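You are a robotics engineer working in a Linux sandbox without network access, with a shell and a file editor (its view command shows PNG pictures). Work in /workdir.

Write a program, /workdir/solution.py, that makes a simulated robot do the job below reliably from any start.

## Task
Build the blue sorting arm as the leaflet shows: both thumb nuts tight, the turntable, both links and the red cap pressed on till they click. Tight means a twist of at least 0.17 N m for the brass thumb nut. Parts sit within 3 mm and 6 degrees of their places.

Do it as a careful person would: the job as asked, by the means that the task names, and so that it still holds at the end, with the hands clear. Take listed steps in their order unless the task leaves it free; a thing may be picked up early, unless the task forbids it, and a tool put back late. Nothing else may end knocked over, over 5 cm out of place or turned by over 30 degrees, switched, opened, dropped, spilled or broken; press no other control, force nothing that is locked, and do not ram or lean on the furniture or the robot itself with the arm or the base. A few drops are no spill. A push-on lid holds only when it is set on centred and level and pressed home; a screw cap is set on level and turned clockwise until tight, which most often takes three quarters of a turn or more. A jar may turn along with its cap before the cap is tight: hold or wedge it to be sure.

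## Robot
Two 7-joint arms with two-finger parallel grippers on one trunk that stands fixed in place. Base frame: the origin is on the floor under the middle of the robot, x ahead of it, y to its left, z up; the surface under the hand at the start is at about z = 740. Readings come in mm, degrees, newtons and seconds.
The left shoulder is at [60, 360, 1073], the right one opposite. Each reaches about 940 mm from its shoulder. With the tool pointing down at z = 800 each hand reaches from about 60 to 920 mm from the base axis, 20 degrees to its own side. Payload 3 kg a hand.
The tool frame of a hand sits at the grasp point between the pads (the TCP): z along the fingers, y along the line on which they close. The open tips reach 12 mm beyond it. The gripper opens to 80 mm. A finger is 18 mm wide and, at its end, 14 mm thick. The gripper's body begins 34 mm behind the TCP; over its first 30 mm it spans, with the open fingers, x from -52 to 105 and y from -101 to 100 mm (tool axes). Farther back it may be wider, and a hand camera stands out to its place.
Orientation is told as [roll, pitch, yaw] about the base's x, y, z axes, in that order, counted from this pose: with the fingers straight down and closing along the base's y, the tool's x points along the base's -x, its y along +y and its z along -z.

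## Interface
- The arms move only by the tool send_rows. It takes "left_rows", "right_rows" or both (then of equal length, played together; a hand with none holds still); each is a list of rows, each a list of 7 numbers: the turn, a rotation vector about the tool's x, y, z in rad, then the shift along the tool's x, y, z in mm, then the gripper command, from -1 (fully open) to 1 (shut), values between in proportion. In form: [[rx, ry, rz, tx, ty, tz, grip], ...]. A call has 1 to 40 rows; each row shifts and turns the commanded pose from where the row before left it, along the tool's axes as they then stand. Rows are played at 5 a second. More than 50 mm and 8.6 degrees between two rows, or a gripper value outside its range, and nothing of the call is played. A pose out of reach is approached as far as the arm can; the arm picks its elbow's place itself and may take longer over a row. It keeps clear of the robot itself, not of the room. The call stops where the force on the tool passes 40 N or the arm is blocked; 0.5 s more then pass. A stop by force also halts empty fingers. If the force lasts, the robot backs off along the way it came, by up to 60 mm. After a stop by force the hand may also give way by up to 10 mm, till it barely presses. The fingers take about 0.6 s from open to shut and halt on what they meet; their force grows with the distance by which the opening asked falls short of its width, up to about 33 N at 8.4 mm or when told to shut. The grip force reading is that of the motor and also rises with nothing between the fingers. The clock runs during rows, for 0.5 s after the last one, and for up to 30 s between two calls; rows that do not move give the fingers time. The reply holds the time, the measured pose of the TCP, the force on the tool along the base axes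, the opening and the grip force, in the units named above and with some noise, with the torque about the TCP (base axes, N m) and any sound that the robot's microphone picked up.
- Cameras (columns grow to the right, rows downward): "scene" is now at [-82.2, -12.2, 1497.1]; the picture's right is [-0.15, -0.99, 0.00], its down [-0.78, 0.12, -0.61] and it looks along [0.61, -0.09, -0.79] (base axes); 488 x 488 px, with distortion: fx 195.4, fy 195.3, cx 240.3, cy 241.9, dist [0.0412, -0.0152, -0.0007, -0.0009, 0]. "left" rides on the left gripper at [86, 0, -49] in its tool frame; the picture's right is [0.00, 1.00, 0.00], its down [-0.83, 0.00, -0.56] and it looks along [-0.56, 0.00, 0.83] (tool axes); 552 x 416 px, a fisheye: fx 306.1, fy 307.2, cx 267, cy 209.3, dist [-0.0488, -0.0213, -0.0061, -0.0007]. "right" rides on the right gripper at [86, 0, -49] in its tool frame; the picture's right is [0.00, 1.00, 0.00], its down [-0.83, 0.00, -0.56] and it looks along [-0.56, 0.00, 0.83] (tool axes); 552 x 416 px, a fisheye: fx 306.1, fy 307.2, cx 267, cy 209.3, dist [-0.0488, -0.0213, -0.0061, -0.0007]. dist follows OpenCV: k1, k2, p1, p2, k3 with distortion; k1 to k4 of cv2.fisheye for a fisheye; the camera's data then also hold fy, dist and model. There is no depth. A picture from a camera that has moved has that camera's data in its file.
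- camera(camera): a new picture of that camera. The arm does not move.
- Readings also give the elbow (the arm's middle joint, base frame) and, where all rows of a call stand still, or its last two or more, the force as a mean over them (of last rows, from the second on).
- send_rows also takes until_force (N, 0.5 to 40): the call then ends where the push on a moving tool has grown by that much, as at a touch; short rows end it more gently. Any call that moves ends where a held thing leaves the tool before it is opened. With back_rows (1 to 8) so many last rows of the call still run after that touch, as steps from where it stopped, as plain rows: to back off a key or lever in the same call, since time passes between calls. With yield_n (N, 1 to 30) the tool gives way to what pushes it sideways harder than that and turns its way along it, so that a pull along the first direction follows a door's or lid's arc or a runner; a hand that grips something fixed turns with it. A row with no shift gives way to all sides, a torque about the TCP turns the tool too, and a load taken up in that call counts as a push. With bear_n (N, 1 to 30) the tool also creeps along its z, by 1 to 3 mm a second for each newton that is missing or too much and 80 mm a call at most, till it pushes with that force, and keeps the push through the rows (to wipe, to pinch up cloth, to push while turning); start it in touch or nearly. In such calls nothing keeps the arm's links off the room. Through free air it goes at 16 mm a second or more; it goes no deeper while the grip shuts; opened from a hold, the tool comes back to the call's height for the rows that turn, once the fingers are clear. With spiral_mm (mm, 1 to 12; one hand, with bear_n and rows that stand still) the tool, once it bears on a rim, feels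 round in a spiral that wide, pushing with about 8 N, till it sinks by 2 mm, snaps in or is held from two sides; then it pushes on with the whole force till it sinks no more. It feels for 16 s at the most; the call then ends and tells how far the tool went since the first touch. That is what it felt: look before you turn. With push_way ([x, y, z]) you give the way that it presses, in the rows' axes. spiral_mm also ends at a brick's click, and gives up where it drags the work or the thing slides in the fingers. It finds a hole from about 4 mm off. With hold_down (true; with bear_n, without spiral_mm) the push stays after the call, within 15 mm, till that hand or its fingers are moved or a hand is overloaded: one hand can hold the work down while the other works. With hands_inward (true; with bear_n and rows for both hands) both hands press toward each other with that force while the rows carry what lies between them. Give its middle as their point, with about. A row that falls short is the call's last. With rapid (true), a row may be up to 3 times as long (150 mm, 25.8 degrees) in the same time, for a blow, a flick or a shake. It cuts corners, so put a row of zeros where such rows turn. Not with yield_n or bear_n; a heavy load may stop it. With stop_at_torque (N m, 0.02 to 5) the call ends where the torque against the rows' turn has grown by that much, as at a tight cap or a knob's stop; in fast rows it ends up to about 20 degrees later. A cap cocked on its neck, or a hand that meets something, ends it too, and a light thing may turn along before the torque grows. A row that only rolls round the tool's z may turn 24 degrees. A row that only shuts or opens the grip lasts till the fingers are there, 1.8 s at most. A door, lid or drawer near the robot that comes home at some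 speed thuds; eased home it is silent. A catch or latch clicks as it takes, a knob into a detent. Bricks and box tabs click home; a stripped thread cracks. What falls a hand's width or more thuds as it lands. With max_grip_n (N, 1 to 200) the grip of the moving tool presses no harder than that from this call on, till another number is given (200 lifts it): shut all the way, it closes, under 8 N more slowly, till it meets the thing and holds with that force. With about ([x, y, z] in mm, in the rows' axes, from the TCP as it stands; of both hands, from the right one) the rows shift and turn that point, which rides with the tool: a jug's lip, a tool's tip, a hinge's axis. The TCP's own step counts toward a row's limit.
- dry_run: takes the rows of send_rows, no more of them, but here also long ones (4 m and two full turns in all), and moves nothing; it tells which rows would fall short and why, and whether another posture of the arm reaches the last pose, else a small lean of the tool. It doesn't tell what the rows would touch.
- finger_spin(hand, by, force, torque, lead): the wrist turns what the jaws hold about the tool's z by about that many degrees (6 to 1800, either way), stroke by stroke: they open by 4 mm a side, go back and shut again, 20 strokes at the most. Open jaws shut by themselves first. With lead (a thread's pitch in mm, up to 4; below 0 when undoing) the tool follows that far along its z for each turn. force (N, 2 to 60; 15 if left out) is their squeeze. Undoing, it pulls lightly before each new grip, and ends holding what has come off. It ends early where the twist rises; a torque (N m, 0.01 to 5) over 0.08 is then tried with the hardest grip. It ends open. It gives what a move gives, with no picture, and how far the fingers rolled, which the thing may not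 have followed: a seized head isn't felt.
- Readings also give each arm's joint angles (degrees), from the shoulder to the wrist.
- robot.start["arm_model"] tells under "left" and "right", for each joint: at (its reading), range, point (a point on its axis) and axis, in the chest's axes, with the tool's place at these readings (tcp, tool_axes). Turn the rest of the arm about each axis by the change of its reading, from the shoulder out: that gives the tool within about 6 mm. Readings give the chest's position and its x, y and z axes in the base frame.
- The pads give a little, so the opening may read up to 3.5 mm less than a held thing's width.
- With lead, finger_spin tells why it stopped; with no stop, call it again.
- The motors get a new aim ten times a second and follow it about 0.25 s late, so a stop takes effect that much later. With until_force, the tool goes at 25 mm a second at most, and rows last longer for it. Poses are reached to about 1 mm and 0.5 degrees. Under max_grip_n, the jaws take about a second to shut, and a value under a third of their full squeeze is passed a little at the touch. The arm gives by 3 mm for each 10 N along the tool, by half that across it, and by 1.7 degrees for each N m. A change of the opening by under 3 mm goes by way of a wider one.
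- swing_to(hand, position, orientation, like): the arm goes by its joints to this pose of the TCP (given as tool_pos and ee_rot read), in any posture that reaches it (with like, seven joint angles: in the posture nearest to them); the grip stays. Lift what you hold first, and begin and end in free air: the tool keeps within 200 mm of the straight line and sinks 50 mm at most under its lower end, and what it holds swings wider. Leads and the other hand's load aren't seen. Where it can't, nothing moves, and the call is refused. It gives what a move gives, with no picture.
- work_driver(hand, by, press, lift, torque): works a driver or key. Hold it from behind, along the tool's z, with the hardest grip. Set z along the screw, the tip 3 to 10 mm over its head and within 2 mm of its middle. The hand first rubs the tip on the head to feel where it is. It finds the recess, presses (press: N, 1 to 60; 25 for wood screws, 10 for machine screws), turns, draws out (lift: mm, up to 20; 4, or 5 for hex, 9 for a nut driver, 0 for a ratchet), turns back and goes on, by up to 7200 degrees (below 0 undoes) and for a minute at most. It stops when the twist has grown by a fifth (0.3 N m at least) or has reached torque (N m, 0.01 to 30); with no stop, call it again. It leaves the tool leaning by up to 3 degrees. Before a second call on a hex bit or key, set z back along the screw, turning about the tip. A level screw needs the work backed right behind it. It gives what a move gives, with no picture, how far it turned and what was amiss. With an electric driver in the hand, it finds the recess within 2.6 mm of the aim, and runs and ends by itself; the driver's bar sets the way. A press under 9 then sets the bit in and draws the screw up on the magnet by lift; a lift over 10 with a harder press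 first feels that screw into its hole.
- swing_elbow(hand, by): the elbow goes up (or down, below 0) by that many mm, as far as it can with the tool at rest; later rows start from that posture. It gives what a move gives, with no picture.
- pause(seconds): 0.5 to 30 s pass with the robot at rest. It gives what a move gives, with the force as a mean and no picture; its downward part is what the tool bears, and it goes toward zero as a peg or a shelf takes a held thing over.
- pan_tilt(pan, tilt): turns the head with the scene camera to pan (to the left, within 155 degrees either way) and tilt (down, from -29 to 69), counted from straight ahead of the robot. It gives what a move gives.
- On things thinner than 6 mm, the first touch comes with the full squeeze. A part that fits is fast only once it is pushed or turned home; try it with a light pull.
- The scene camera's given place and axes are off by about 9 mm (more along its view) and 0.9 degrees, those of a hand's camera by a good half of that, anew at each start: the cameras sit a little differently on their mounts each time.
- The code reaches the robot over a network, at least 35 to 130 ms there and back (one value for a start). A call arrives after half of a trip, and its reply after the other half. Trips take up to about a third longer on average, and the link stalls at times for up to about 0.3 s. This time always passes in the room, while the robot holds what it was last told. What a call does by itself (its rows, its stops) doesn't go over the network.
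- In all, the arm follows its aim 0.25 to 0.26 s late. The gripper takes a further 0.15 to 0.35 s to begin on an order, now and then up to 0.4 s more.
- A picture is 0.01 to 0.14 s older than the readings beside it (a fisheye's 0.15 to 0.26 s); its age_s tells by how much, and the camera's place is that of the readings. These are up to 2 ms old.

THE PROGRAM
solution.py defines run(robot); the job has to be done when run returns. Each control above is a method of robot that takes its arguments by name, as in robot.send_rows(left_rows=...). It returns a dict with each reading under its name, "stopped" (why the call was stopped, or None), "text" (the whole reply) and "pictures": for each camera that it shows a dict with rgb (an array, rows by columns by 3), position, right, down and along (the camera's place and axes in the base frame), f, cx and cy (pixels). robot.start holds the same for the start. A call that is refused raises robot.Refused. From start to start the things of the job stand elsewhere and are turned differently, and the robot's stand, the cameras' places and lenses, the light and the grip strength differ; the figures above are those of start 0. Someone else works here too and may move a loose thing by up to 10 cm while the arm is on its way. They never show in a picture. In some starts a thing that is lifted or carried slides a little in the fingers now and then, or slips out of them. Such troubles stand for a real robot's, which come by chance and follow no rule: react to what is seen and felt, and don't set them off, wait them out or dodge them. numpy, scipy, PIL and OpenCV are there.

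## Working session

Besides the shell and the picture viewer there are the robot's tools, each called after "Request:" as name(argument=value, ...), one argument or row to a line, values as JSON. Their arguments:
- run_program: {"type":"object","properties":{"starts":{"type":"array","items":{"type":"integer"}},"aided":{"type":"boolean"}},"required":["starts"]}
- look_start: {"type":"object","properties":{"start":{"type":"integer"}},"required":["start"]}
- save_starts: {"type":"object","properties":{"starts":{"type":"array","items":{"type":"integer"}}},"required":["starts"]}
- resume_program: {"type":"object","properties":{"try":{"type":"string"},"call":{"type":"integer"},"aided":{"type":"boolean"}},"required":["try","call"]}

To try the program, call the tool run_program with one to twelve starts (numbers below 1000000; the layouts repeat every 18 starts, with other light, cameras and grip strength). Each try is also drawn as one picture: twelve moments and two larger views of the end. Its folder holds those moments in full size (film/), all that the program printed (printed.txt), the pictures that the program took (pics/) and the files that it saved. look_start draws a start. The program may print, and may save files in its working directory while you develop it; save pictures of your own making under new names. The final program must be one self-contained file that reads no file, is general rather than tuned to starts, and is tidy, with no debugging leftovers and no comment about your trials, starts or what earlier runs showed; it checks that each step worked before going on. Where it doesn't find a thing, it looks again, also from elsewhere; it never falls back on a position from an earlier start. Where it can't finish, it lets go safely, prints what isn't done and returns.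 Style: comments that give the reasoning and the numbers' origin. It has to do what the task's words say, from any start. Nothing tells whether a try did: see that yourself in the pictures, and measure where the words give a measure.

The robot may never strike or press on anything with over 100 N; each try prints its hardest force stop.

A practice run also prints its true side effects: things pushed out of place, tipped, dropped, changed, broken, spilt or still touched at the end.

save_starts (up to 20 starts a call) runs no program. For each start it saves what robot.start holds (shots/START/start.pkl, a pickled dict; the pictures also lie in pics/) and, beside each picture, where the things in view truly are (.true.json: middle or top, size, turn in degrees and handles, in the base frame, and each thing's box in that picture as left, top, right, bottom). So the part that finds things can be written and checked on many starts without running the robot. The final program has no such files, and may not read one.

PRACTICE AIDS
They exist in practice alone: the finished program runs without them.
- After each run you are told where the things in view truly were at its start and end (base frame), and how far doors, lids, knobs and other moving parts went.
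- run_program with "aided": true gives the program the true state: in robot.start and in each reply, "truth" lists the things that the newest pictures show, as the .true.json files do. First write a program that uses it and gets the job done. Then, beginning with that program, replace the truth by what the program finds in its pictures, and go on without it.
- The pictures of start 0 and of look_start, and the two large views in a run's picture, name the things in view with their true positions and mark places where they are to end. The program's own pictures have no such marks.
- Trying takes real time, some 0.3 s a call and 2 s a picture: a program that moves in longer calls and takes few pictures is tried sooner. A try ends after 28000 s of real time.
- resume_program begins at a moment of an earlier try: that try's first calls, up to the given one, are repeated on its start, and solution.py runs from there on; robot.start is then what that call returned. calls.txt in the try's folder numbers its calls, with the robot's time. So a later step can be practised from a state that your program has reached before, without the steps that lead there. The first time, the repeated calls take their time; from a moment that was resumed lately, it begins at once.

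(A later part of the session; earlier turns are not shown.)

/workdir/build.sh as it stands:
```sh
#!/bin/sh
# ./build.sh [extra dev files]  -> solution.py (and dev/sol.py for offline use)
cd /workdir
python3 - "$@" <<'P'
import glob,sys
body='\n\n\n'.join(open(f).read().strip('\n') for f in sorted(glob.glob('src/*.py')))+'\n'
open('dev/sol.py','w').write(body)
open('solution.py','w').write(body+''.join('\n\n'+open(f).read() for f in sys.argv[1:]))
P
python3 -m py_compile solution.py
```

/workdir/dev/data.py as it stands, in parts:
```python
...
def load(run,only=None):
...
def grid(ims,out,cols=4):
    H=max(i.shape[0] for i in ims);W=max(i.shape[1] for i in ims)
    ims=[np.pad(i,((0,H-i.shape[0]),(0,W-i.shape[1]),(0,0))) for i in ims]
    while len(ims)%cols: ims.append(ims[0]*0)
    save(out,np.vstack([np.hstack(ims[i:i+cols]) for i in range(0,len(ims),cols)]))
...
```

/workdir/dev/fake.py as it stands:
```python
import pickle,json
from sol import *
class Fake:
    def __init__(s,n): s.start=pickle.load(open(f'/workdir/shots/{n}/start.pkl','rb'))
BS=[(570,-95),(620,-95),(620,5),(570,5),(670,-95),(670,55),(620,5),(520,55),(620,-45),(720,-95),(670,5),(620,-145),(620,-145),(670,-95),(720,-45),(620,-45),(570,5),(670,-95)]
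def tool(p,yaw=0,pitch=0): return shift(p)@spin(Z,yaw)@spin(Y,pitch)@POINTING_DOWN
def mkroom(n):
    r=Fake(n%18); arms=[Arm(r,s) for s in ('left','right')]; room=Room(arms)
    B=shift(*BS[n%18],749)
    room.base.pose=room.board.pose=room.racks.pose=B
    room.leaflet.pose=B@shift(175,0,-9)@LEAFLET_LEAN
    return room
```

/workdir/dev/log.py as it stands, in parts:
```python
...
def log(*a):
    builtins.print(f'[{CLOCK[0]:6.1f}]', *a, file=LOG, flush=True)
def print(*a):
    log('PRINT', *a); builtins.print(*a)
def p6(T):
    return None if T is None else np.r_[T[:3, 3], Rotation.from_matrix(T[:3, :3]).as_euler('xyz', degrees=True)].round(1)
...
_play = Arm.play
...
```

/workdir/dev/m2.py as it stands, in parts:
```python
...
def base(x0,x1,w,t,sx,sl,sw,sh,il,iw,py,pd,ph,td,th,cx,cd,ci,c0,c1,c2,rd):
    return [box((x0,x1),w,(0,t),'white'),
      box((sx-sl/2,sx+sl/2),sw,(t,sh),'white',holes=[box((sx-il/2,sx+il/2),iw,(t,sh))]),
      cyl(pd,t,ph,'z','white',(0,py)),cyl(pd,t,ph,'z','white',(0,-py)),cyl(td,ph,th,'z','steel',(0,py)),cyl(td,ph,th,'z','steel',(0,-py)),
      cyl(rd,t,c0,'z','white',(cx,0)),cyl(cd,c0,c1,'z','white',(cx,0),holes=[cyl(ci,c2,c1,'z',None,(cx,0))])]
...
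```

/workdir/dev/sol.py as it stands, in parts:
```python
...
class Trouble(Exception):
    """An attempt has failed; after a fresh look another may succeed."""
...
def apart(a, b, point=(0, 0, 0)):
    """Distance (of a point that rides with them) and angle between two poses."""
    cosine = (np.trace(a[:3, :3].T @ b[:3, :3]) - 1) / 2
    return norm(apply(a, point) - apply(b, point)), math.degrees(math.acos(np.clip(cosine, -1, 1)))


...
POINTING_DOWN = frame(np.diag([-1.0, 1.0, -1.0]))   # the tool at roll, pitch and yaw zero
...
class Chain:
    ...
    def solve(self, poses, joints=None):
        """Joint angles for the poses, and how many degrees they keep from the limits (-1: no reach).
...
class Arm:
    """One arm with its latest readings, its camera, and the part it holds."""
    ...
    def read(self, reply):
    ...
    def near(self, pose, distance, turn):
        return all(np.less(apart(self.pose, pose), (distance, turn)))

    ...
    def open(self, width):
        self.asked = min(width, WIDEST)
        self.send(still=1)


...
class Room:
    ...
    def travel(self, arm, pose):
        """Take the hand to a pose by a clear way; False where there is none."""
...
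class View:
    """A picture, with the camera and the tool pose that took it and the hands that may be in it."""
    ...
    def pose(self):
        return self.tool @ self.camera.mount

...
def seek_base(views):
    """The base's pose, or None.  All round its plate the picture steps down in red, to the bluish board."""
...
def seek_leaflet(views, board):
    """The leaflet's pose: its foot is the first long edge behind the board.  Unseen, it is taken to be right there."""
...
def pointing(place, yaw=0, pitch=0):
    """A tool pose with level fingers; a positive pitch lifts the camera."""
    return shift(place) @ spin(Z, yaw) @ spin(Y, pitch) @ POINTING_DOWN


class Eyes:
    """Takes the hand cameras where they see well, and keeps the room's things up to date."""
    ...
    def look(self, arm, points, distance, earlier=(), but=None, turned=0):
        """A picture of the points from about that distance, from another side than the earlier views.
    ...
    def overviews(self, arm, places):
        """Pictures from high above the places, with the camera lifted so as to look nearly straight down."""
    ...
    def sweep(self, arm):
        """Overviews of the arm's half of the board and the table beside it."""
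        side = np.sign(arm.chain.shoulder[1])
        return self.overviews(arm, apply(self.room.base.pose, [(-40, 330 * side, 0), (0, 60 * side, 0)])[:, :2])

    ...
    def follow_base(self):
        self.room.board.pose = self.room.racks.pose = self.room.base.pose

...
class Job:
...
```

```bash
cd /workdir; for d in runs/019_start19 runs/020_start{18,21,22,27,32}; do echo "## $d"; awk '/== left link/,/== electro/' $d/log.txt | grep -v "measure\|taken" | head -14 | cut -c1-170 | sed 's/  */ /g'; done; for d in runs/019_start19 runs/020_start{27,32}; do echo "## $d";  awk '/== right link/,/== left link/' $d/log.txt | grep -v "measure\|taken" | head -14 | cut -c1-170 | sed 's/  */ /g'; done
```

```text
## runs/019_start19
[1089.1] == left link
[1104.9] take left w 6.0 tcp [ 0. 0. 60.] tilt 0 yaw 0
[1128.1] hold v88 0.86 change [ 0.6 0.1 -0.4 -0.2 0.4 0.1] err [-0.1 0.1 0.3] tilt 0/90 yaw 1/-89
[1128.1] seat at [619.3 -43.8 836. -0.5 -0.7 1.4] tilt 0
[1137.2] #538 {'until_force': 3} [617.2 -43.5 897.4] F [-0.5 -0.3 0.4] o 5.4 stopped in row 8 (left hand): touch 
[1138.6] #539 {'bear_n': 8} [617.9 -48.7 897.7] F [0.9 5.2 0.8] o 5.4 HEARD snap 
[1138.6] seated True click [-0.7 -4.5 1.7 0.8 0.1 -0.1]
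[1154.4] verify v90 True 0.90 [ 0.7 1. 0.2 -0.7 -1.2 -0.4] err [-0.3 0.5 -0.2] tilt 1/91 yaw 0/-89 base [618.6 -94.2 0.5]
[1154.4] == electromagnet
## runs/020_start18
[1350.5] == left link
[1359.0] take left w 6.0 tcp [ 0. 0. 60.] tilt 0 yaw 0
[1385.2] hold v104 0.94 change [-0.5 0.2 -0.2 0.2 1. -0.2] err [ 1.2 0.2 -0.2] tilt 1/91 yaw 1/-89
[1385.2] seat at [569.5 -43.7 836. -0. -0.8 1.1] tilt 1
[1393.9] #701 {'until_force': 3} [565.2 -42. 895.8] F [0.1 1.1 1.5] o 5.7 stopped in row 6 (left hand): touch 
[1395.3] #702 {'bear_n': 6} [565.5 -45.2 896.5] F [0.1 3.7 3.4] o 5.7 
[1396.8] #703 {'bear_n': 8} [566. -46.9 897. ] F [0.9 6.2 6.2] o 5.5 
[1398.2] #704 {'bear_n': 13} [566.4 -52.1 897. ] F [-1. 8.1 6.3] o 6.0 HEARD snap 
[1398.2] seated True click [-0.2 -7. 1.1 1. 0.1 0.1]
[1413.4] verify v106 True 0.83 [ 0.4 0.9 0.4 -0.2 -1.4 0.1] err [ 0. 0.2 -0.5] tilt 2/90 yaw 0/-90 base [569.2 -94.5 0.3]
[1413.4] == electromagnet
## runs/020_start21
## runs/020_start22
## runs/020_start27
[1075.0] == left link
[1088.1] take left w 6.0 tcp [-0. 0. 60.] tilt 1 yaw 0
[1111.3] hold v90 0.95 change [-0.5 0.2 -0.4 0.1 -0.5 0.1] err [ 1. -0.1 -0.5] tilt 1/90 yaw -0/-90
[1111.3] seat at [721. -44.1 836.2 0. -0.2 0.1] tilt 1
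[1116.7] #483 {'until_force': 3} [721. -47.4 897.3] F [0.3 1.8 1.2] o 5.4 HEARD snap 
[1116.7] seated True click [-0.3 -2.9 0.7 0.1 -0. 0.3]
[1126.4] verify v92 True 0.80 [ 0.3 1.3 0.4 -1.1 -0.1 1.1] err [-0.3 0.4 -0.2] tilt 1/91 yaw 1/-90 base [719.2 -95.2 -0.3]
[1126.4] == electromagnet
## runs/020_start32
[1156.9] == left link
[1164.0] take left w 6.0 tcp [ 0. 0. 60.] tilt 2 yaw 0
[1178.5] take left w 6.0 tcp [-0. -0. 60.] tilt 0 yaw -0
[1202.4] hold v98 0.96 change [ 0.6 0.3 -0. 0.1 -0.3 -0.4] err [-0.3 0.7 -0.9] tilt 1/90 yaw 2/-88
[1202.4] seat at [719. 5.6 836.2 0.3 -0.2 1.8] tilt 1
[1207.8] #538 {'until_force': 3} [719.5 2. 897.6] F [-0.2 1. -0.2] o 5.9 HEARD snap 
[1207.8] seated True click [ 0.1 -2.5 0.8 0.4 0.1 -0. ]
[1217.8] verify v100 True 0.84 [-0.4 1. 0. -1. 0.5 1.4] err [-0.2 -0.2 -0.7] tilt 1/91 yaw 1/-89 base [718.8 -45.4 -0.4]
[1217.8] == electromagnet
## runs/019_start19
[1031.3] == right link
[1038.7] take left w 6.0 tcp [ 0. 0. 60.] tilt 0 yaw -0
[1066.9] hold v82 0.85 change [-0.3 0. -0.2 -0.1 0.3 0. ] err [0.6 0. 0.1] tilt 1/90 yaw 0/90
[1066.9] seat at [ 618.8 -145.5 836.3 -0. -0.6 0.4] tilt 1
[1072.4] #499 {'until_force': 3} [ 618.8 -145.6 897.8] F [ 0.3 -0.4 0.5] o 5.7 stopped in row 7 (left hand): touch 
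[1073.8] #500 {'bear_n': 8} [ 618.1 -139.9 898.4] F [-0.3 -3.3 1.2] o 5.7 HEARD snap 
[1073.8] seated True click [ 0.8 5.1 1.1 -0.5 0.1 -0.3]
[1089.1] verify v84 True 0.83 [ 0.9 -0.7 -0.2 1.1 -0.6 -0.1] err [ 0.3 -0.5 0.2] tilt 1/91 yaw 0/90 base [619. -94.3 0.4]
[1089.1] == left link
## runs/020_start27
[1021.5] == right link
[1034.5] take right w 6.0 tcp [ 1.9 -0. 64.6] tilt 14 yaw -1
[1054.2] hold v84 0.95 change [ 0.1 -0.1 -0.6 -0.2 -0.4 -0.6] err [ 0.2 -0.6 0.6] tilt 1/90 yaw -1/88
[1054.2] seat at [ 719.6 -145.6 836. 0.2 1.7 -1.4] tilt 13
[1064.4] #451 {'bear_n': 8} [ 723.4 -139.8 902. ] F [-1.2 -6. 2.5] o 5.7 HEARD snap 
[1064.4] seated True click [-0.3 4.9 1.7 -1. 0. 0. ]
[1075.0] verify v86 True 0.87 [ 0.4 -1. -0.3 1.4 1.2 -0.5] err [-0.4 0.5 -0.1] tilt 2/92 yaw -1/89 base [719.6 -95. -0.3]
[1075.0] == left link
## runs/020_start32
[1086.8] == right link
[1102.9] take left w 6.0 tcp [ 0. 0. 60.] tilt 15 yaw 0
[1130.8] hold v89 0.93 change [-0.4 0.3 -0.8 -0.1 0.7 -0.8] err [ 0.7 -0.1 -0.3] tilt 3/88 yaw 1/90
[1130.8] seat at [719.9 -95.9 837. -0.6 1.5 0.2] tilt 14
[1139.9] #496 {'bear_n': 8} [720.2 -88.3 897.7] F [ 0.7 -5.4 -0.1] o 5.7 HEARD snap 
[1139.9] seated True click [-0.7 6.4 1.2 -1. -0.1 0.2]
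[1156.9] verify v91 True 0.75 [ 1.2 -0.6 2.1 1.5 1.6 0.2] err [0.6 0.6 2.3] tilt 2/92 yaw -0/91 base [718.7 -45. -0.3]
[1156.9] == left link
```

```bash
cd /workdir; awk '/== right side plate/,0' runs/020_start24/log.txt | grep -v "taken" | head -64 | cut -c1-190 | sed 's/  */ /g'
```

```text
[ 752.7] == right side plate
[ 766.0] measure v64 right side plate True 0.61 [680.5 250.1 748.4 1. 0.1 0.3] err [ 0.6 -0.4 -0.9] tilt 1/0 yaw 0/0
[ 766.0] take left w 48.0 tcp [ 0. 0. 44.] tilt 1 yaw -90
[ 786.6] hold v66 0.68 change [ 0.8 0.3 -1.2 -0.1 -0.4 -0.3] err [0.6 0.3 0.8] tilt 1/1 yaw 1/0
[ 786.6] seat at [619.9 -26.9 804.5 0.2 -0.2 0.7] tilt 0
[ 791.6] #292 {'until_force': 3} [619.6 -28.8 847.8] F [0.5 1. 0.8] o 47.5 stopped in row 11 (left hand): touch 
[ 791.6] seated True [ 0.4 -0.2 0.9 0.3 -0.3 0. ]
[ 801.1] verify v68 True 0.69 [ 1. 0. 0.9 -0. -0.1 0.7] err [-0.1 0.3 -0.4] tilt 0/0 yaw 1/1 base [618.9 5.3 0.1]
[ 801.1] == left side plate
[ 807.9] measure v70 left side plate True 0.71 [679.7 306.2 748.3 0.4 0.4 0.3] err [-0.1 1. -0.9] tilt 1/0 yaw 0/0
[ 807.9] take left w 48.0 tcp [ 0. 0. 38.] tilt 1 yaw -90
[ 833.1] hold v73 0.45 change [-0.4 0.2 -2. 0.3 -1.4 0.6] err [-0.3 -0.5 0.7] tilt 2/1 yaw -0/0
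[ 833.1] seat at [619.2 37.6 804.8 0.2 -0.3 0.6] tilt 1
[ 842.6] #328 {'until_force': 3} [619.1 37.5 841.9] F [ 0.3 -0.3 0.8] o 47.2 stopped in row 11 (left hand): touch 
[ 842.6] seated True [ 0.4 0.1 1.1 0. -0. 0.1]
[ 851.3] verify v75 True 0.75 [ 0.8 0.2 -1.4 -0.6 -0.2 0.4] err [ 0.7 0.4 -2.5] tilt 1/0 yaw 1/1 base [619.1 5. 0.3]
[ 851.3] == right small servo
[ 858.6] measure v77 right small servo True 0.81 [599.7 220.5 748.8 -0.1 0.1 179.7] err [-0.4 1. 0.1] tilt 0/90 yaw 180/90
[ 858.6] take left w 13.0 tcp [ 0. -17. 24.] tilt 0 yaw -90
[ 877.5] hold v79 0.77 change [-0.5 0.1 -0.5 0.1 -1.6 -0. ] err [-0.3 0. 0.2] tilt 2/90 yaw -179/92
[ 877.5] seat at [ 620.1 -26.8 823.1 -0. -0. -179.3] tilt 0
[ 886.4] #358 {'until_force': 3} [620.2 -10.9 847. ] F [ 0.2 -0.1 0.8] o 12.0 stopped in row 24 (left hand): touch 
[ 886.4] seated True [-0.4 1.1 0. 0. 0.1 -0. ]
[ 896.6] verify v81 True 0.81 [-1.3 0.2 1.1 1.4 -0.3 1.2] err [-0.8 -0.2 0.5] tilt 1/90 yaw -179/92 base [618.7 5.2 0.3]
[ 896.6] == left small servo
[ 902.6] measure v83 left small servo True 0.82 [599.5 295.4 748.7 0. -0.1 0.1] err [-0.5 -0.1 -0. ] tilt 0/90 yaw 0/-90
[ 902.6] take left w 13.0 tcp [ 0. -17. 24.] tilt 0 yaw -90
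[ 920.5] hold v85 0.71 change [ 0.9 0.3 -1.1 -0.4 -0.4 -0.4] err [-0.1 0.8 0.6] tilt 1/90 yaw 1/-89
[ 920.5] seat at [619.1 36.7 820.8 -1.2 0.1 0.3] tilt 1
[ 928.9] #387 {'until_force': 3} [618.7 19.8 847.4] F [0.4 1.1 0.3] o 12.4 stopped in row 22 (left hand): touch 
[ 930.4] #388 {'bear_n': 6} [619.2 19.7 847. ] F [-1.9 1.9 5.7] o 12.4 
[ 947.2] #389 {'bear_n': 6, 'spiral_mm': 3} [617.9 20.8 846.6] F [-0.8 0.6 5. ] o 12.4 
[ 947.2] seated False [-0.4 1.2 1.9 -0.6 -0.6 -1. ]
[ 955.1] hold v86 0.70 change [ 0.4 -0. -0.5 0.2 1.2 0.3] err [0.1 0.7 0.6] tilt 1/89 yaw -0/270
[ 955.1] seat at [619.1 36.4 820.9 -2. -0.1 -0.7] tilt 0
[ 961.3] #397 {'until_force': 3} [618.3 19.8 860. ] F [ 0.1 1.1 -0.2] o 12.4 stopped in row 16 (left hand): touch 
[ 962.7] #398 {'bear_n': 6} [618.9 19.4 854.6] F [0.9 3.5 1.3] o 12.4 
[ 964.5] #399 {'until_force': 3} [618.8 19.4 848.2] F [-0.5 2.3 0. ] o 12.4 stopped in row 5 (left hand): touch 
[ 965.9] #400 {'bear_n': 6} [618.9 19.4 847.7] F [0.1 4.5 5. ] o 12.4 
[ 982.7] #401 {'bear_n': 6, 'spiral_mm': 3} [618.8 21.2 847.2] F [-0.3 1.9 6.1] o 12.4 
[ 982.7] seated False [ 0.7 1.4 2.2 -1.4 -0.3 -1. ]
[ 990.6] hold v87 0.70 change [ 0.1 -0. -0.2 -0.1 1.3 0. ] err [0.3 1.2 1.1] tilt 1/89 yaw 0/-89
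[ 990.6] seat at [619.1 36.2 820.8 -2.2 0.3 -0.8] tilt 2
[ 999.0] #410 {'until_force': 3} [618.5 20.3 848.3] F [0.3 0.9 1. ] o 12.4 stopped in row 22 (left hand): touch 
[1000.4] #411 {'bear_n': 6} [619.3 20.1 847.7] F [-1.2 2.9 5.8] o 12.4 
[1017.2] #412 {'bear_n': 6, 'spiral_mm': 3} [619.4 22.7 847.2] F [-2.4 -3. 5. ] o 12.4 
[1017.2] seated False [ 1.1 2.8 2.1 -1.5 -0.2 -1.1]
[1023.7] PRINT left small servo: it does not go in
[1029.8] hold v88 0.72 change [-0. -0.1 -0.3 0.5 2.1 -0.4] err [0.5 1.1 1.2] tilt 2/88 yaw -0/270
[1029.8] seat at [ 489.7 -174.4 747.8 0. -0. 0. ] tilt 2
[1031.9] #421 {'until_force': 4} [ 488.9 -191.4 773.5] F [ 0.5 -0.8 1.1] o 12.4 stopped in row 7 (left hand): touch 
[1033.1] #422 {'until_force': 3} [ 488.8 -191.4 773.5] F [-0.5 -0.3 0.3] o 12.4 stopped in row 3 (left hand): touch 
[1034.5] #423 {'bear_n': 6} [ 488.9 -191.5 773.4] F [-0.4 1.4 6.5] o 12.4 
[1034.5] seated True [-0.5 0.5 2. 0.1 -0.1 0.1]
[1054.3] measure v90 left small servo True 0.68 [ 489.4 -175.1 749.2 0.2 -0.1 0.5] err [ 0.3 -0.6 0.5] tilt 0/90 yaw 0/-90
[1054.3] take right w 13.0 tcp [ 0. -17. 24.] tilt 0 yaw 90
[1072.3] hold v92 0.75 change [ 0.1 -0.1 -0.8 -0.4 0.9 0.3] err [-0.1 -0.4 0.2] tilt 4/93 yaw -1/269
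[1072.3] seat at [619. 36.6 820.8 -1.7 0. -0.8] tilt 3
[1080.7] #452 {'until_force': 3} [619.2 20.5 849.2] F [-0.2 -0.1 -0.2] o 12.1 stopped in row 22 (right hand): touch 
[1082.2] #453 {'bear_n': 6} [619.7 20.8 848.1] F [-0.6 -0.2 5.8] o 12.1 
[1099.0] #454 {'bear_n': 6, 'spiral_mm': 3} [617.7 21.4 847.2] F [ 0.6 -1.7 4.7] o 12.1 
[1100.2] #455 {'until_force': 3} [617.2 21.7 847.5] F [ 0.7 -0.6 1.2] o 12.1 stopped in row 3 (right hand): touch 
[1101.6] #456 {'bear_n': 6} [616.5 21.8 847.2] F [0.5 0.8 6.1] o 12.1 
[1118.4] #457 {'bear_n': 6, 'spiral_mm': 3} [618.9 21.9 847.3] F [-0.8 1. 5.5] o 12.1 
```

```bash
cd /workdir; head -30 runs/020_start23/calls.txt | cut -c1-260; cat runs/020_start23/log.txt | cut -c1-220; python3 - <<'E'
import pickle
S=pickle.load(open('runs/020_start27/shots.pkl','rb'))
for t in S[-1]['truth']: print({k:v for k,v in t.items() if k!='box'})
E
```

```text
1 0.1 s dry_run
2 2.9 s send_rows
3 3.0 s dry_run
4 4.6 s send_rows
5 4.7 s camera
6 5.7 s dry_run
7 7.3 s send_rows
8 7.4 s camera
9 7.5 s dry_run
10 9.9 s send_rows
11 10.0 s camera
12 10.2 s dry_run
13 12.2 s send_rows
14 12.3 s camera
15 12.5 s dry_run
16 15.5 s send_rows
17 15.6 s camera
18 15.8 s dry_run
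19 21.4 s send_rows
20 21.7 s camera
21 21.9 s dry_run
22 24.8 s send_rows
23 24.9 s camera
24 25.0 s dry_run
25 28.7 s send_rows
26 28.8 s dry_run
27 30.9 s send_rows
[  28.7]       #25 {} [ 455.9 -282.1  990.8] F [ 0.5 -0.4  0.7] o 80.1 stopped in row 11 (right hand): the arm was blocked  
[  28.7]       lag right 18 [258.2  43.3] [-139.   30.  142.  163.   -0.   24.  -31.]
[  28.7] PRINT the right hand was stopped on its way (stopped in row 11 (right hand): the arm was blocked; the commanded pose is now the measured one)
[  30.9]       #27 {} [ 447.8 -301.1  997.5] F [-0.4  0.6 -1.1] o 80.1 stopped in row 2 (right hand): the arm was blocked (forearm on somethi  
[  30.9]       lag right 9 [236.5  40.8] [-145.   32.  145.  164.   -1.   28.  -30.]
[  30.9] PRINT while clearing up: the right hand was stopped on its way (stopped in row 2 (right hand): the arm was blocked (forearm on something outside); the commanded pose is now the measured one)
[  30.9] PRINT Not done: large servo, clamp plate, left thumb nut, right thumb nut, turntable, right side plate, left side plate, right small servo, left small servo, bridge, right link, left link, electromagnet, wooden 
[  30.9] end, cpu 2 pictures 7
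{'name': 'large servo', 'centre': [730.0, -95.0, 781.0], 'size': [20.0, 54.0, 48.0], 'yaw': -91.0, 'tilt': 0, 'foot_top_z': [757.0, 804.0]}
{'name': 'white clamp plate', 'centre': [720.0, -95.0, 796.0], 'size': [136.0, 36.0, 5.0], 'yaw': -90.0, 'tilt': 0, 'foot_top_z': [793.0, 798.0]}
{'name': 'blue side plate', 'centre': [720.0, -63.0, 834.0], 'size': [5.0, 48.0, 58.0], 'yaw': -91.0, 'tilt': 1, 'foot_top_z': [805.0, 863.0]}
{'name': 'small servo', 'centre': [720.0, -60.0, 837.0], 'size': [23.0, 29.0, 38.0], 'yaw': 179.0, 'tilt': 92, 'foot_top_z': [822.0, 853.0]}
{'name': 'blue side plate', 'centre': [719.0, -127.0, 834.0], 'size': [5.0, 48.0, 58.0], 'yaw': -91.0, 'tilt': 1, 'foot_top_z': [805.0, 863.0]}
{'name': 'small servo', 'centre': [719.0, -130.0, 837.0], 'size': [23.0, 29.0, 38.0], 'yaw': -1.0, 'tilt': 92, 'foot_top_z': [822.0, 853.0]}
{'name': 'blue bridge', 'centre': [720.0, -95.0, 861.0], 'size': [79.0, 48.0, 17.0], 'yaw': -91.0, 'tilt': 0, 'foot_top_z': [852.0, 870.0]}
{'name': 'round electromagnet', 'centre': [609.0, -94.0, 840.0], 'size': [20.0, 20.0, 63.0], 'yaw': 30.0, 'tilt': 0, 'foot_top_z': [808.0, 871.0]}
{'name': 'wooden magnet head', 'centre': [609.0, -94.0, 843.0], 'size': [26.0, 26.0, 30.0], 'yaw': 179.0, 'tilt': 0, 'foot_top_z': [828.0, 858.0]}
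{'name': 'blue forearm', 'centre': [661.0, -94.0, 887.0], 'size': [124.0, 132.0, 58.0], 'yaw': -90.0, 'tilt': 0, 'foot_top_z': [857.0, 916.0]}
{'name': 'brass thumb nut', 'centre': [719.0, -151.0, 805.0], 'size': [25.0, 25.0, 14.0], 'yaw': 64.0, 'tilt': 0, 'foot_top_z': [798.0, 812.0]}
{'name': 'brass thumb nut', 'centre': [720.0, -39.0, 805.0], 'size': [25.0, 25.0, 14.0], 'yaw': -66.0, 'tilt': 0, 'foot_top_z': [798.0, 812.0]}
{'name': 'blue turntable', 'centre': [720.0, -95.0, 809.0], 'size': [84.0, 56.0, 20.0], 'yaw': -91.0, 'tilt': 0, 'foot_top_z': [799.0, 819.0]}
{'name': 'blue forked link', 'centre': [720.0, -42.0, 877.0], 'size': [18.0, 84.0, 6.0], 'yaw': 179.0, 'tilt': 92, 'foot_top_z': [835.0, 919.0]}
{'name': 'blue forked link', 'centre': [719.0, -147.0, 877.0], 'size': [18.0, 84.0, 6.0], 'yaw': -1.0, 'tilt': 92, 'foot_top_z': [835.0, 920.0]}
{'name': 'red end cap', 'centre': [609.0, -94.0, 871.0], 'size': [16.0, 16.0, 14.0], 'yaw': 42.0, 'tilt': 0, 'foot_top_z': [864.0, 878.0]}
```

```bash
cd /workdir; python3 - <<'E'
import pickle,json
s=pickle.load(open('shots/0/start.pkl','rb'))
print(s.keys())
import numpy as np
np.set_printoptions(suppress=True,precision=2,linewidth=200)
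for side in ('left','right'):
    m=s['arm_model'][side]
    for k,v in m.items(): print(side,k,np.array(v).round(2).tolist())
E
for n in 25 28 34; do grep -n "lag\|blocked\|PRINT\|stopped in" runs/020_start$n/log.txt | tail -7| cut -c1-230 | sed 's/  */ /g'; done
```

```text
dict_keys(['stopped', 'text', 'clock', 'left_tool_pos', 'left_ee_rot', 'left_force', 'left_ft_torque', 'left_opening', 'left_finger_force', 'left_joint angles', 'left_elbow', 'right_tool_pos', 'right_ee_rot', 'right_force', 'right_ft_torque', 'right_opening', 'right_finger_force', 'right_joint angles', 'right_elbow', 'chest position', 'chest axes', 'head pan, tilt', 'pictures', 'arm_model'])
left at [34.88, -11.52, 7.74, 133.02, 1.81, 58.41, 41.55]
left range [[-164.0, 164.0], [-99.0, 99.0], [-164.0, 164.0], [6.0, 174.0], [-164.0, 164.0], [-33.0, 179.0], [-209.0, 119.0]]
left point [[60.0, 360.0, 0.0], [60.0, 360.0, 0.0], [8.2, 396.1, 309.6], [67.6, 341.2, 326.0], [343.1, 93.7, 195.1], [343.1, 93.7, 195.1], [409.0, 35.4, 88.1]]
left axis [[0.0, 0.0, -1.0], [0.57, 0.82, 0.0], [0.16, -0.11, -0.98], [0.68, 0.74, 0.03], [-0.64, 0.56, 0.52], [0.66, 0.75, 0.0], [0.0, 0.0, 1.0]]
1:[ 30.7] #25 {} [ 353.2 -490.9 1076.1] F [0.8 0.5 0.4] o 80.0 stopped in row 31 (right hand): the force on the tool passed its limit 
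2:[ 30.7] lag right 32 [10.4 3.3] [-57. -48. 29. 155. 22. 72. -47.]
3:[ 30.7] PRINT the right hand was stopped on its way (stopped in row 31 (right hand): the force on the tool passed its limit at 40 N (the readings are from after the stop); the commanded pose is now the measured one)
4:[ 30.7] PRINT Not done: large servo, clamp plate, left thumb nut, right thumb nut, turntable, right side plate, left side plate, right small servo, left small servo, bridge, right link, left link, electromagnet, wooden head, fo
1:[ 27.6] #25 {} [ 377.4 -450.1 1056.7] F [-0.3 -0.4 -0.1] o 79.9 stopped in row 15 (right hand): the arm was blocked 
2:[ 27.6] lag right 17 [61.5 13.2] [-151. 58. 135. 158. -34. 68. 1.]
3:[ 27.6] PRINT the right hand was stopped on its way (stopped in row 15 (right hand): the arm was blocked; the commanded pose is now the measured one)
4:[ 29.6] #27 {} [ 372.5 -456.1 1058.7] F [0.2 0. 0.4] o 79.9 stopped in row 2 (right hand): the arm was blocked (forearm on somethi 
5:[ 29.6] lag right 4 [53.7 11.4] [-153. 57. 137. 157. -33. 69. 1.]
6:[ 29.6] PRINT while clearing up: the right hand was stopped on its way (stopped in row 2 (right hand): the arm was blocked (forearm on something outside); the commanded pose is now the measured one)
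7:[ 29.6] PRINT Not done: large servo, clamp plate, left thumb nut, right thumb nut, turntable, right side plate, left side plate, right small servo, left small servo, bridge, right link, left link, electromagnet, wooden head, fo
58:[ 262.3] #164 {} [ 374. -443.6 1062.6] F [-1.1 -1.9 -0.3] o 44.5 stopped in row 3 (right hand): the arm was blocked 
59:[ 262.3] lag right 5 [63.7 16. ] [-147. 54. 138. 155. -35. 75. -0.]
60:[ 262.3] PRINT left thumb nut: the right hand was stopped on its way (stopped in row 3 (right hand): the arm was blocked; the commanded pose is now the measured one)
61:[ 264.3] #166 {} [ 371.4 -448.6 1063.3] F [ 0.5 -0.2 0.2] o 44.5 stopped in row 2 (right hand): the arm was blocked 
62:[ 264.3] lag right 4 [58.1 14.7] [-150. 53. 140. 155. -33. 74. -1.]
63:[ 264.3] PRINT while clearing up: the right hand was stopped on its way (stopped in row 2 (right hand): the arm was blocked; the commanded pose is now the measured one)
64:[ 264.3] PRINT Not done: left thumb nut, right thumb nut, turntable, right side plate, left side plate, right small servo, left small servo, bridge, right link, left link, electromagnet, wooden head, forearm, red capTraceback (most recent call last):
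  File "<stdin>", line 8, in <module>
numpy._core._exceptions._UFuncOutputCastingError: Cannot cast ufunc 'multiply' output from dtype('float64') to dtype('bool') with casting rule 'same_kind'
```

```bash
cd /workdir; ls runs/020_start25/film runs/020_start34/film; python3 -c "
import cv2,glob
import numpy as np
fs=[sorted(glob.glob(f'runs/020_start{n}/film/*'))[11] for n in (25,28,34,23)]
print(fs)
ims=[cv2.imread(f) for f in fs]; print(ims[0].shape)
cv2.imwrite('v/a.png',np.vstack([np.hstack(ims[:2]),np.hstack(ims[2:])]))
"
```

```text
runs/020_start25/film:
00_0s.png
01_0s.png
02_5s.png
03_5s.png
04_11s.png
05_11s.png
06_21s.png
07_21s.png
08_31s.png
09_31s.png
10_31s.png
11_31s.png

runs/020_start34/film:
00_0s.png
01_11s.png
02_34s.png
03_45s.png
04_86s.png
05_115s.png
06_133s.png
07_158s.png
08_181s.png
09_203s.png
10_248s.png
11_264s.png
['runs/020_start25/film/11_31s.png', 'runs/020_start28/film/11_30s.png', 'runs/020_start34/film/11_264s.png', 'runs/020_start23/film/11_31s.png']
(400, 640, 3)
```

View /workdir/v/a.png

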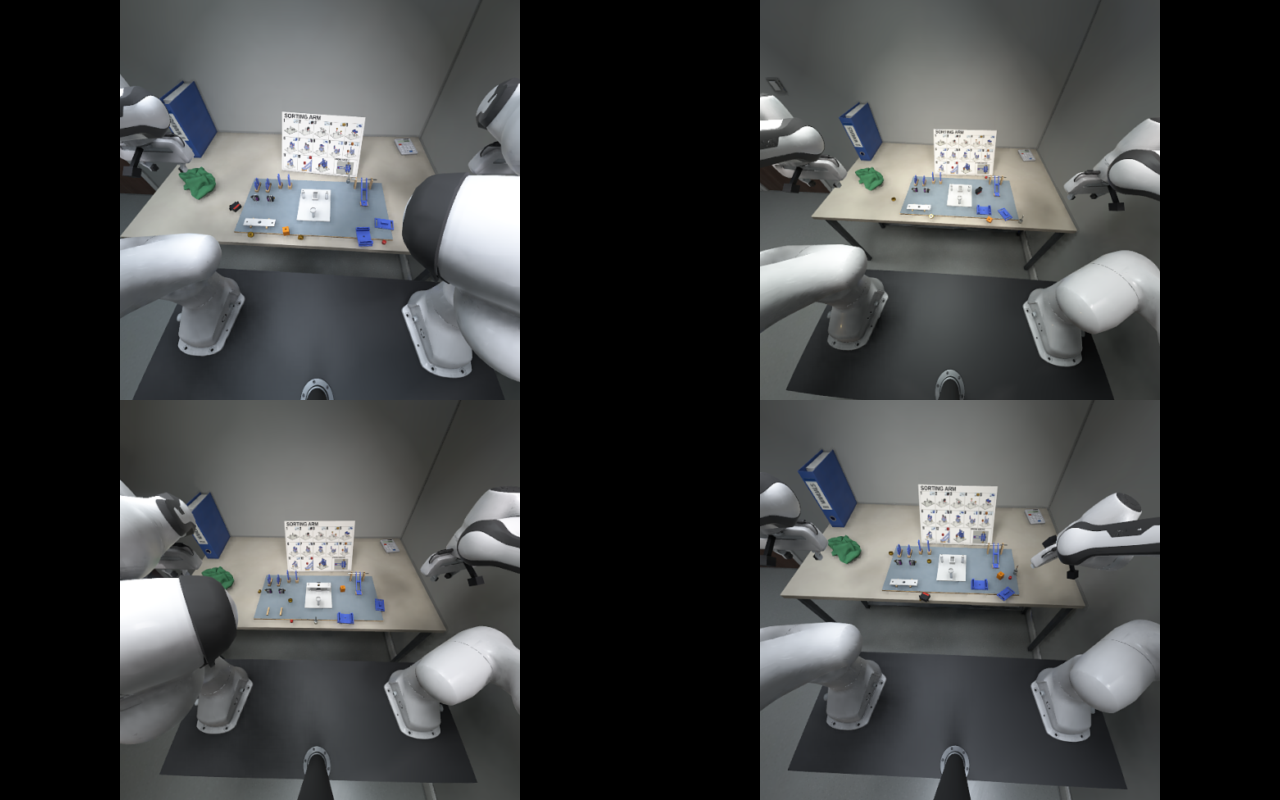

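```bash
cd /workdir/dev; cat > w1.py <<'E'
from data import *
import sys
ims=[]
for n in (7,5,11,9,3,0):
    s=pickle.load(open(f'/workdir/shots/{n}/start.pkl','rb')); p=s['pictures']['scene']
    R=np.array([p['right'],p['down'],p['along']]); K=np.array([[p['f'],0,p['cx']],[0,p['fy'],p['cy']],[0,0,1]])
    def pr(P): return cv2.projectPoints((np.array(P,float)-p['position'])@R.T,np.zeros(3),np.zeros(3),K,np.array(p['dist']))[0][:,0]
    im=cv2.resize((255*(p['rgb']/255)**.6).astype(np.uint8),None,fx=1.5,fy=1.5,interpolation=cv2.INTER_CUBIC)
    B=np.array([*BS[n],0]); wy=float(sys.argv[1]); wx=float(sys.argv[2])
    for a,b in [((wx,wy,740),(wx,wy,1700)),((wx,wy,0),(-500,wy,0)),((wx,wy,740),(wx,800,740)),((-250,wy+20,740),(wx,wy+20,740))]:
        for q in pr(np.linspace(B+a,B+b,14)): cv2.circle(im,tuple(int(v) for v in (q+.5)*1.5),1,(255,0,0),-1)
    cv2.putText(im,f'{n}',(3,14),0,.5,(255,0,0),1); ims.append(im[:560,250:])
    print(n,BS[n],s['right_tool_pos'],s['right_elbow'],s['right_joint angles'],s['left_tool_pos'])
grid(ims,'/workdir/v/a.png',3)
m=s['arm_model']['right']
for k,v in m.items(): print(k,v)
E
python3 w1.py -650 500
```

```text
7 (520, 55) [611.7, -304.8, 1074.7] [147.3, -352.2, 1385.9] [5.0, 1.0, 0.7, 116.8, 0.0, 62.2, 5.7] [506.4, 155.9, 1077.9]
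5 (670, 55) [624.0, -261.6, 1001.3] [190.1, -341.5, 1373.9] [5.0, 8.5, 5.0, 118.5, -0.9, 53.0, 10.5] [580.5, 246.8, 1068.1]
11 (620, -145) [505.8, -446.5, 1095.3] [46.1, -355.2, 1400.5] [-11.3, -17.2, 0.3, 133.6, 0.1, 63.6, -11.1] [481.3, 60.8, 999.2]
9 (720, -95) [527.3, -416.4, 1059.6] [71.9, -363.0, 1400.5] [-6.6, -12.3, -0.3, 134.2, -0.1, 58.1, -6.9] [416.4, 581.6, 1054.2]
3 (570, 5) [568.6, -310.1, 1025.6] [123.4, -354.5, 1392.8] [3.7, -3.3, 1.9, 129.5, 0.1, 53.8, 5.5] [675.5, 147.0, 1037.2]
0 (570, -95) [397.8, -411.1, 1062.2] [-65.6, -348.2, 1375.7] [-7.3, -37.1, -1.3, 154.8, -0.9, 62.3, -7.9] [408.9, 35.5, 1061.1]
at [-7.3, -37.14, -1.26, 154.83, -0.85, 62.3, -7.93]
range [[-164.0, 164.0], [-99.0, 99.0], [-164.0, 164.0], [6.0, 174.0], [-164.0, 164.0], [-33.0, 179.0], [-209.0, 119.0]]
point [[60.0, -360.0, 0.0], [60.0, -360.0, 0.0], [-129.2, -335.8, 251.9], [-64.3, -345.9, 301.7], [310.3, -399.2, 196.3], [310.3, -399.2, 196.3], [397.5, -411.3, 89.3]]
axis [[0.0, 0.0, 1.0], [0.1271, 0.9919, 0.0], [-0.5989, 0.0767, 0.7972], [0.1444, 0.9894, 0.0133], [0.877, -0.1218, -0.4648], [0.1376, 0.9905, 0.0001], [0.0001, 0.0001, -1.0]]
slides [False, False, False, False, False, False, False]
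tcp [397.5, -411.3, -10.7]
tool_axes [[-1.0, -0.0004, -0.0001], [-0.0004, 1.0, 0.0001], [0.0001, 0.0001, -1.0]]
```

View /workdir/v/a.png

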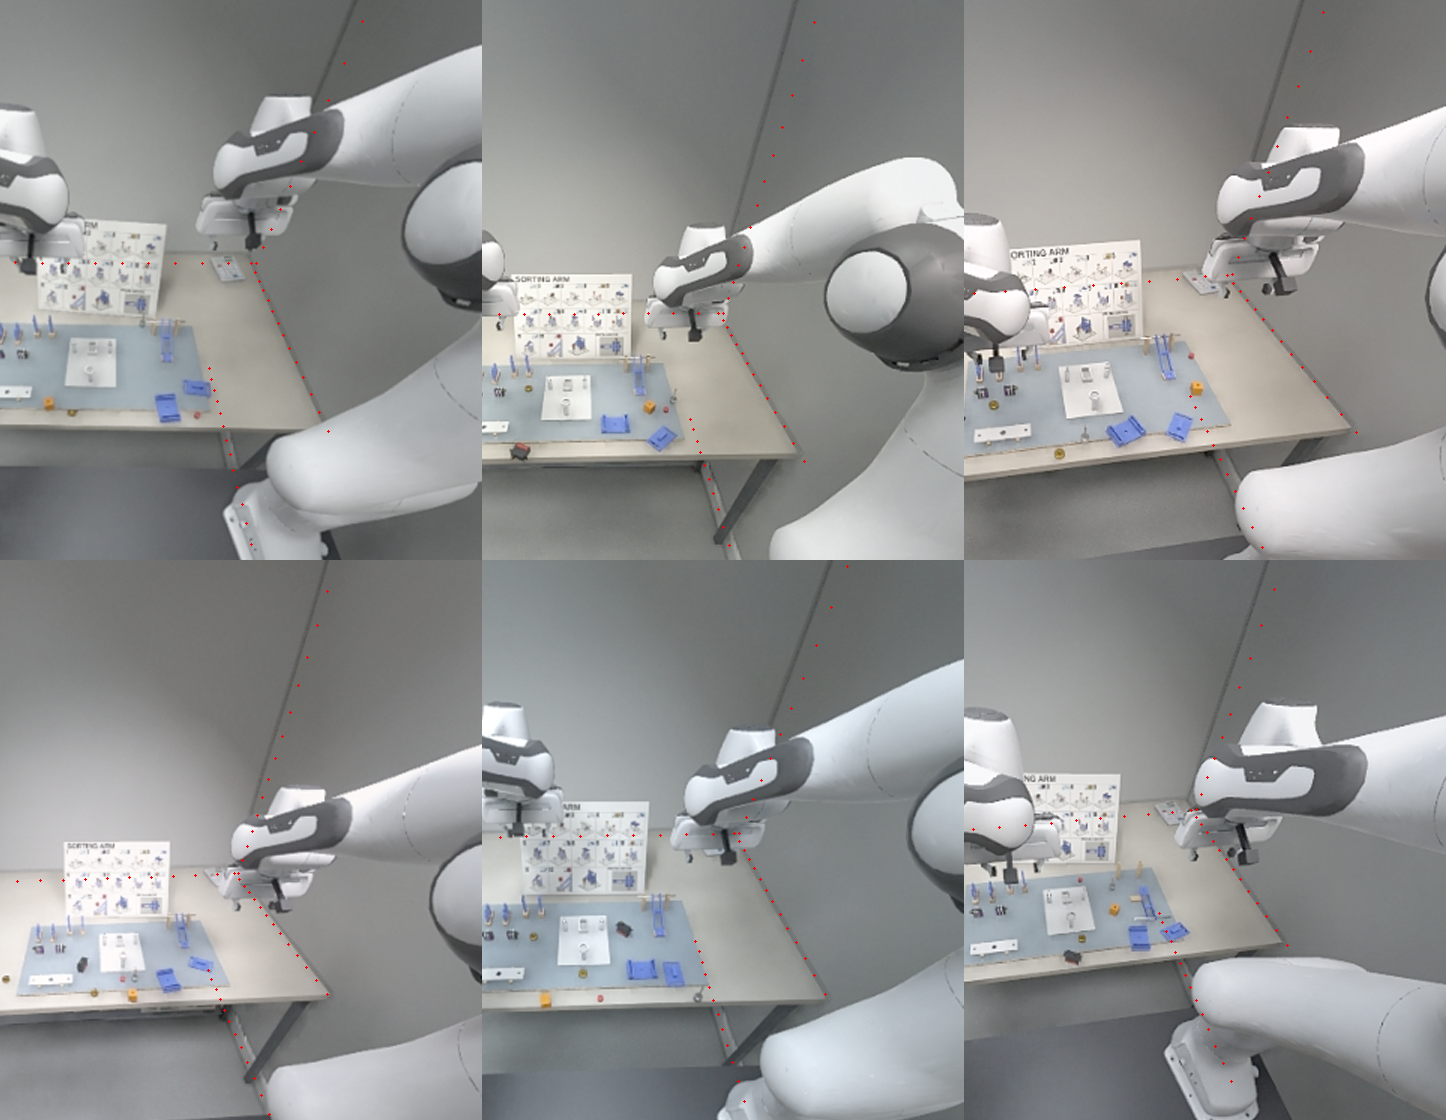

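```bash
cd /workdir
cat > dev/e1.py <<'E'
# ---- experiment: joint evolution during the survey
JL = []
def play2(self, poses, **options):
    start = self.aim
    for i in range(0, len(poses), 2):
        part = poses[i:i + 2]
        if i and all(apart(p, self.aim)[0] < 1e-3 and apart(p, self.aim)[1] < 1e-2 for p in part): continue
        _play(self, part, **options)
        JL.append((self.side, self.pose, self.joints, self.aim))
        if self.stopped: break
    mine = self.chain.solve(self.pose[None])[0][0]
    log(self.side, len(poses), p6(self.pose @ POINTING_DOWN).round(), np.degrees(self.joints).round(), 'mine', np.degrees(mine).round(), self.stopped)
    pickle.dump(JL, open('joints.pkl', 'wb'))
Arm.play = play2
def park(self, arm):
    place = np.array([380, math.copysign(420, arm.chain.shoulder[1]), 1080])
    if not arm.near(pointing(place), 30, 10) and not self.room.travel(arm, pointing(place)): raise Trouble('park')
Eyes.park = park
def picture(self, arm):
    if self.room.base.pose is None: return _picture(self, arm)
    return View(np.full((416, 552, 3), 100, np.uint8), arm.camera, arm.pose, [])
_picture = Eyes.picture; Eyes.picture = picture
def _run(robot):
    job = Job(robot); eyes, room = job.eyes, job.room
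    for arm in room.arms[::-1]:
        side = np.sign(arm.chain.shoulder[1])
        for place in ((560, 200 * side), (500, 0)):
            if room.base.pose is None:
                views = eyes.overviews(arm, [place]); room.base.pose = seek_base(views) if views else None
    eyes.follow_base(); room.leaflet.pose = seek_leaflet(views, room.board.pose)
    for arm in room.arms[::-1]:
        eyes.sweep(arm); own = []
        while len(own) < 4 and (view := eyes.look(arm, room.base.marks + Z, 200, own, room.base, 60)): own.append(view)
        log('posture', arm.side, np.degrees(arm.joints).round())
        if abs(arm.joints[2]) > 1:
            out = robot.swing_to(hand=arm.side, position=(arm.pose[:3, 3] + 60 * Z).tolist(), orientation=p6(arm.pose @ POINTING_DOWN)[3:].tolist(), like=np.degrees(arm.chain.solve(arm.pose[None])[0][0]).tolist())
            arm.read(out); arm.aim = arm.pose; log('swung', np.degrees(arm.joints).round(), out['text'][:300])
    eyes.park(room.arms[0])
E
./build.sh dev/log.py dev/e1.py
```

```text
(no output)
```

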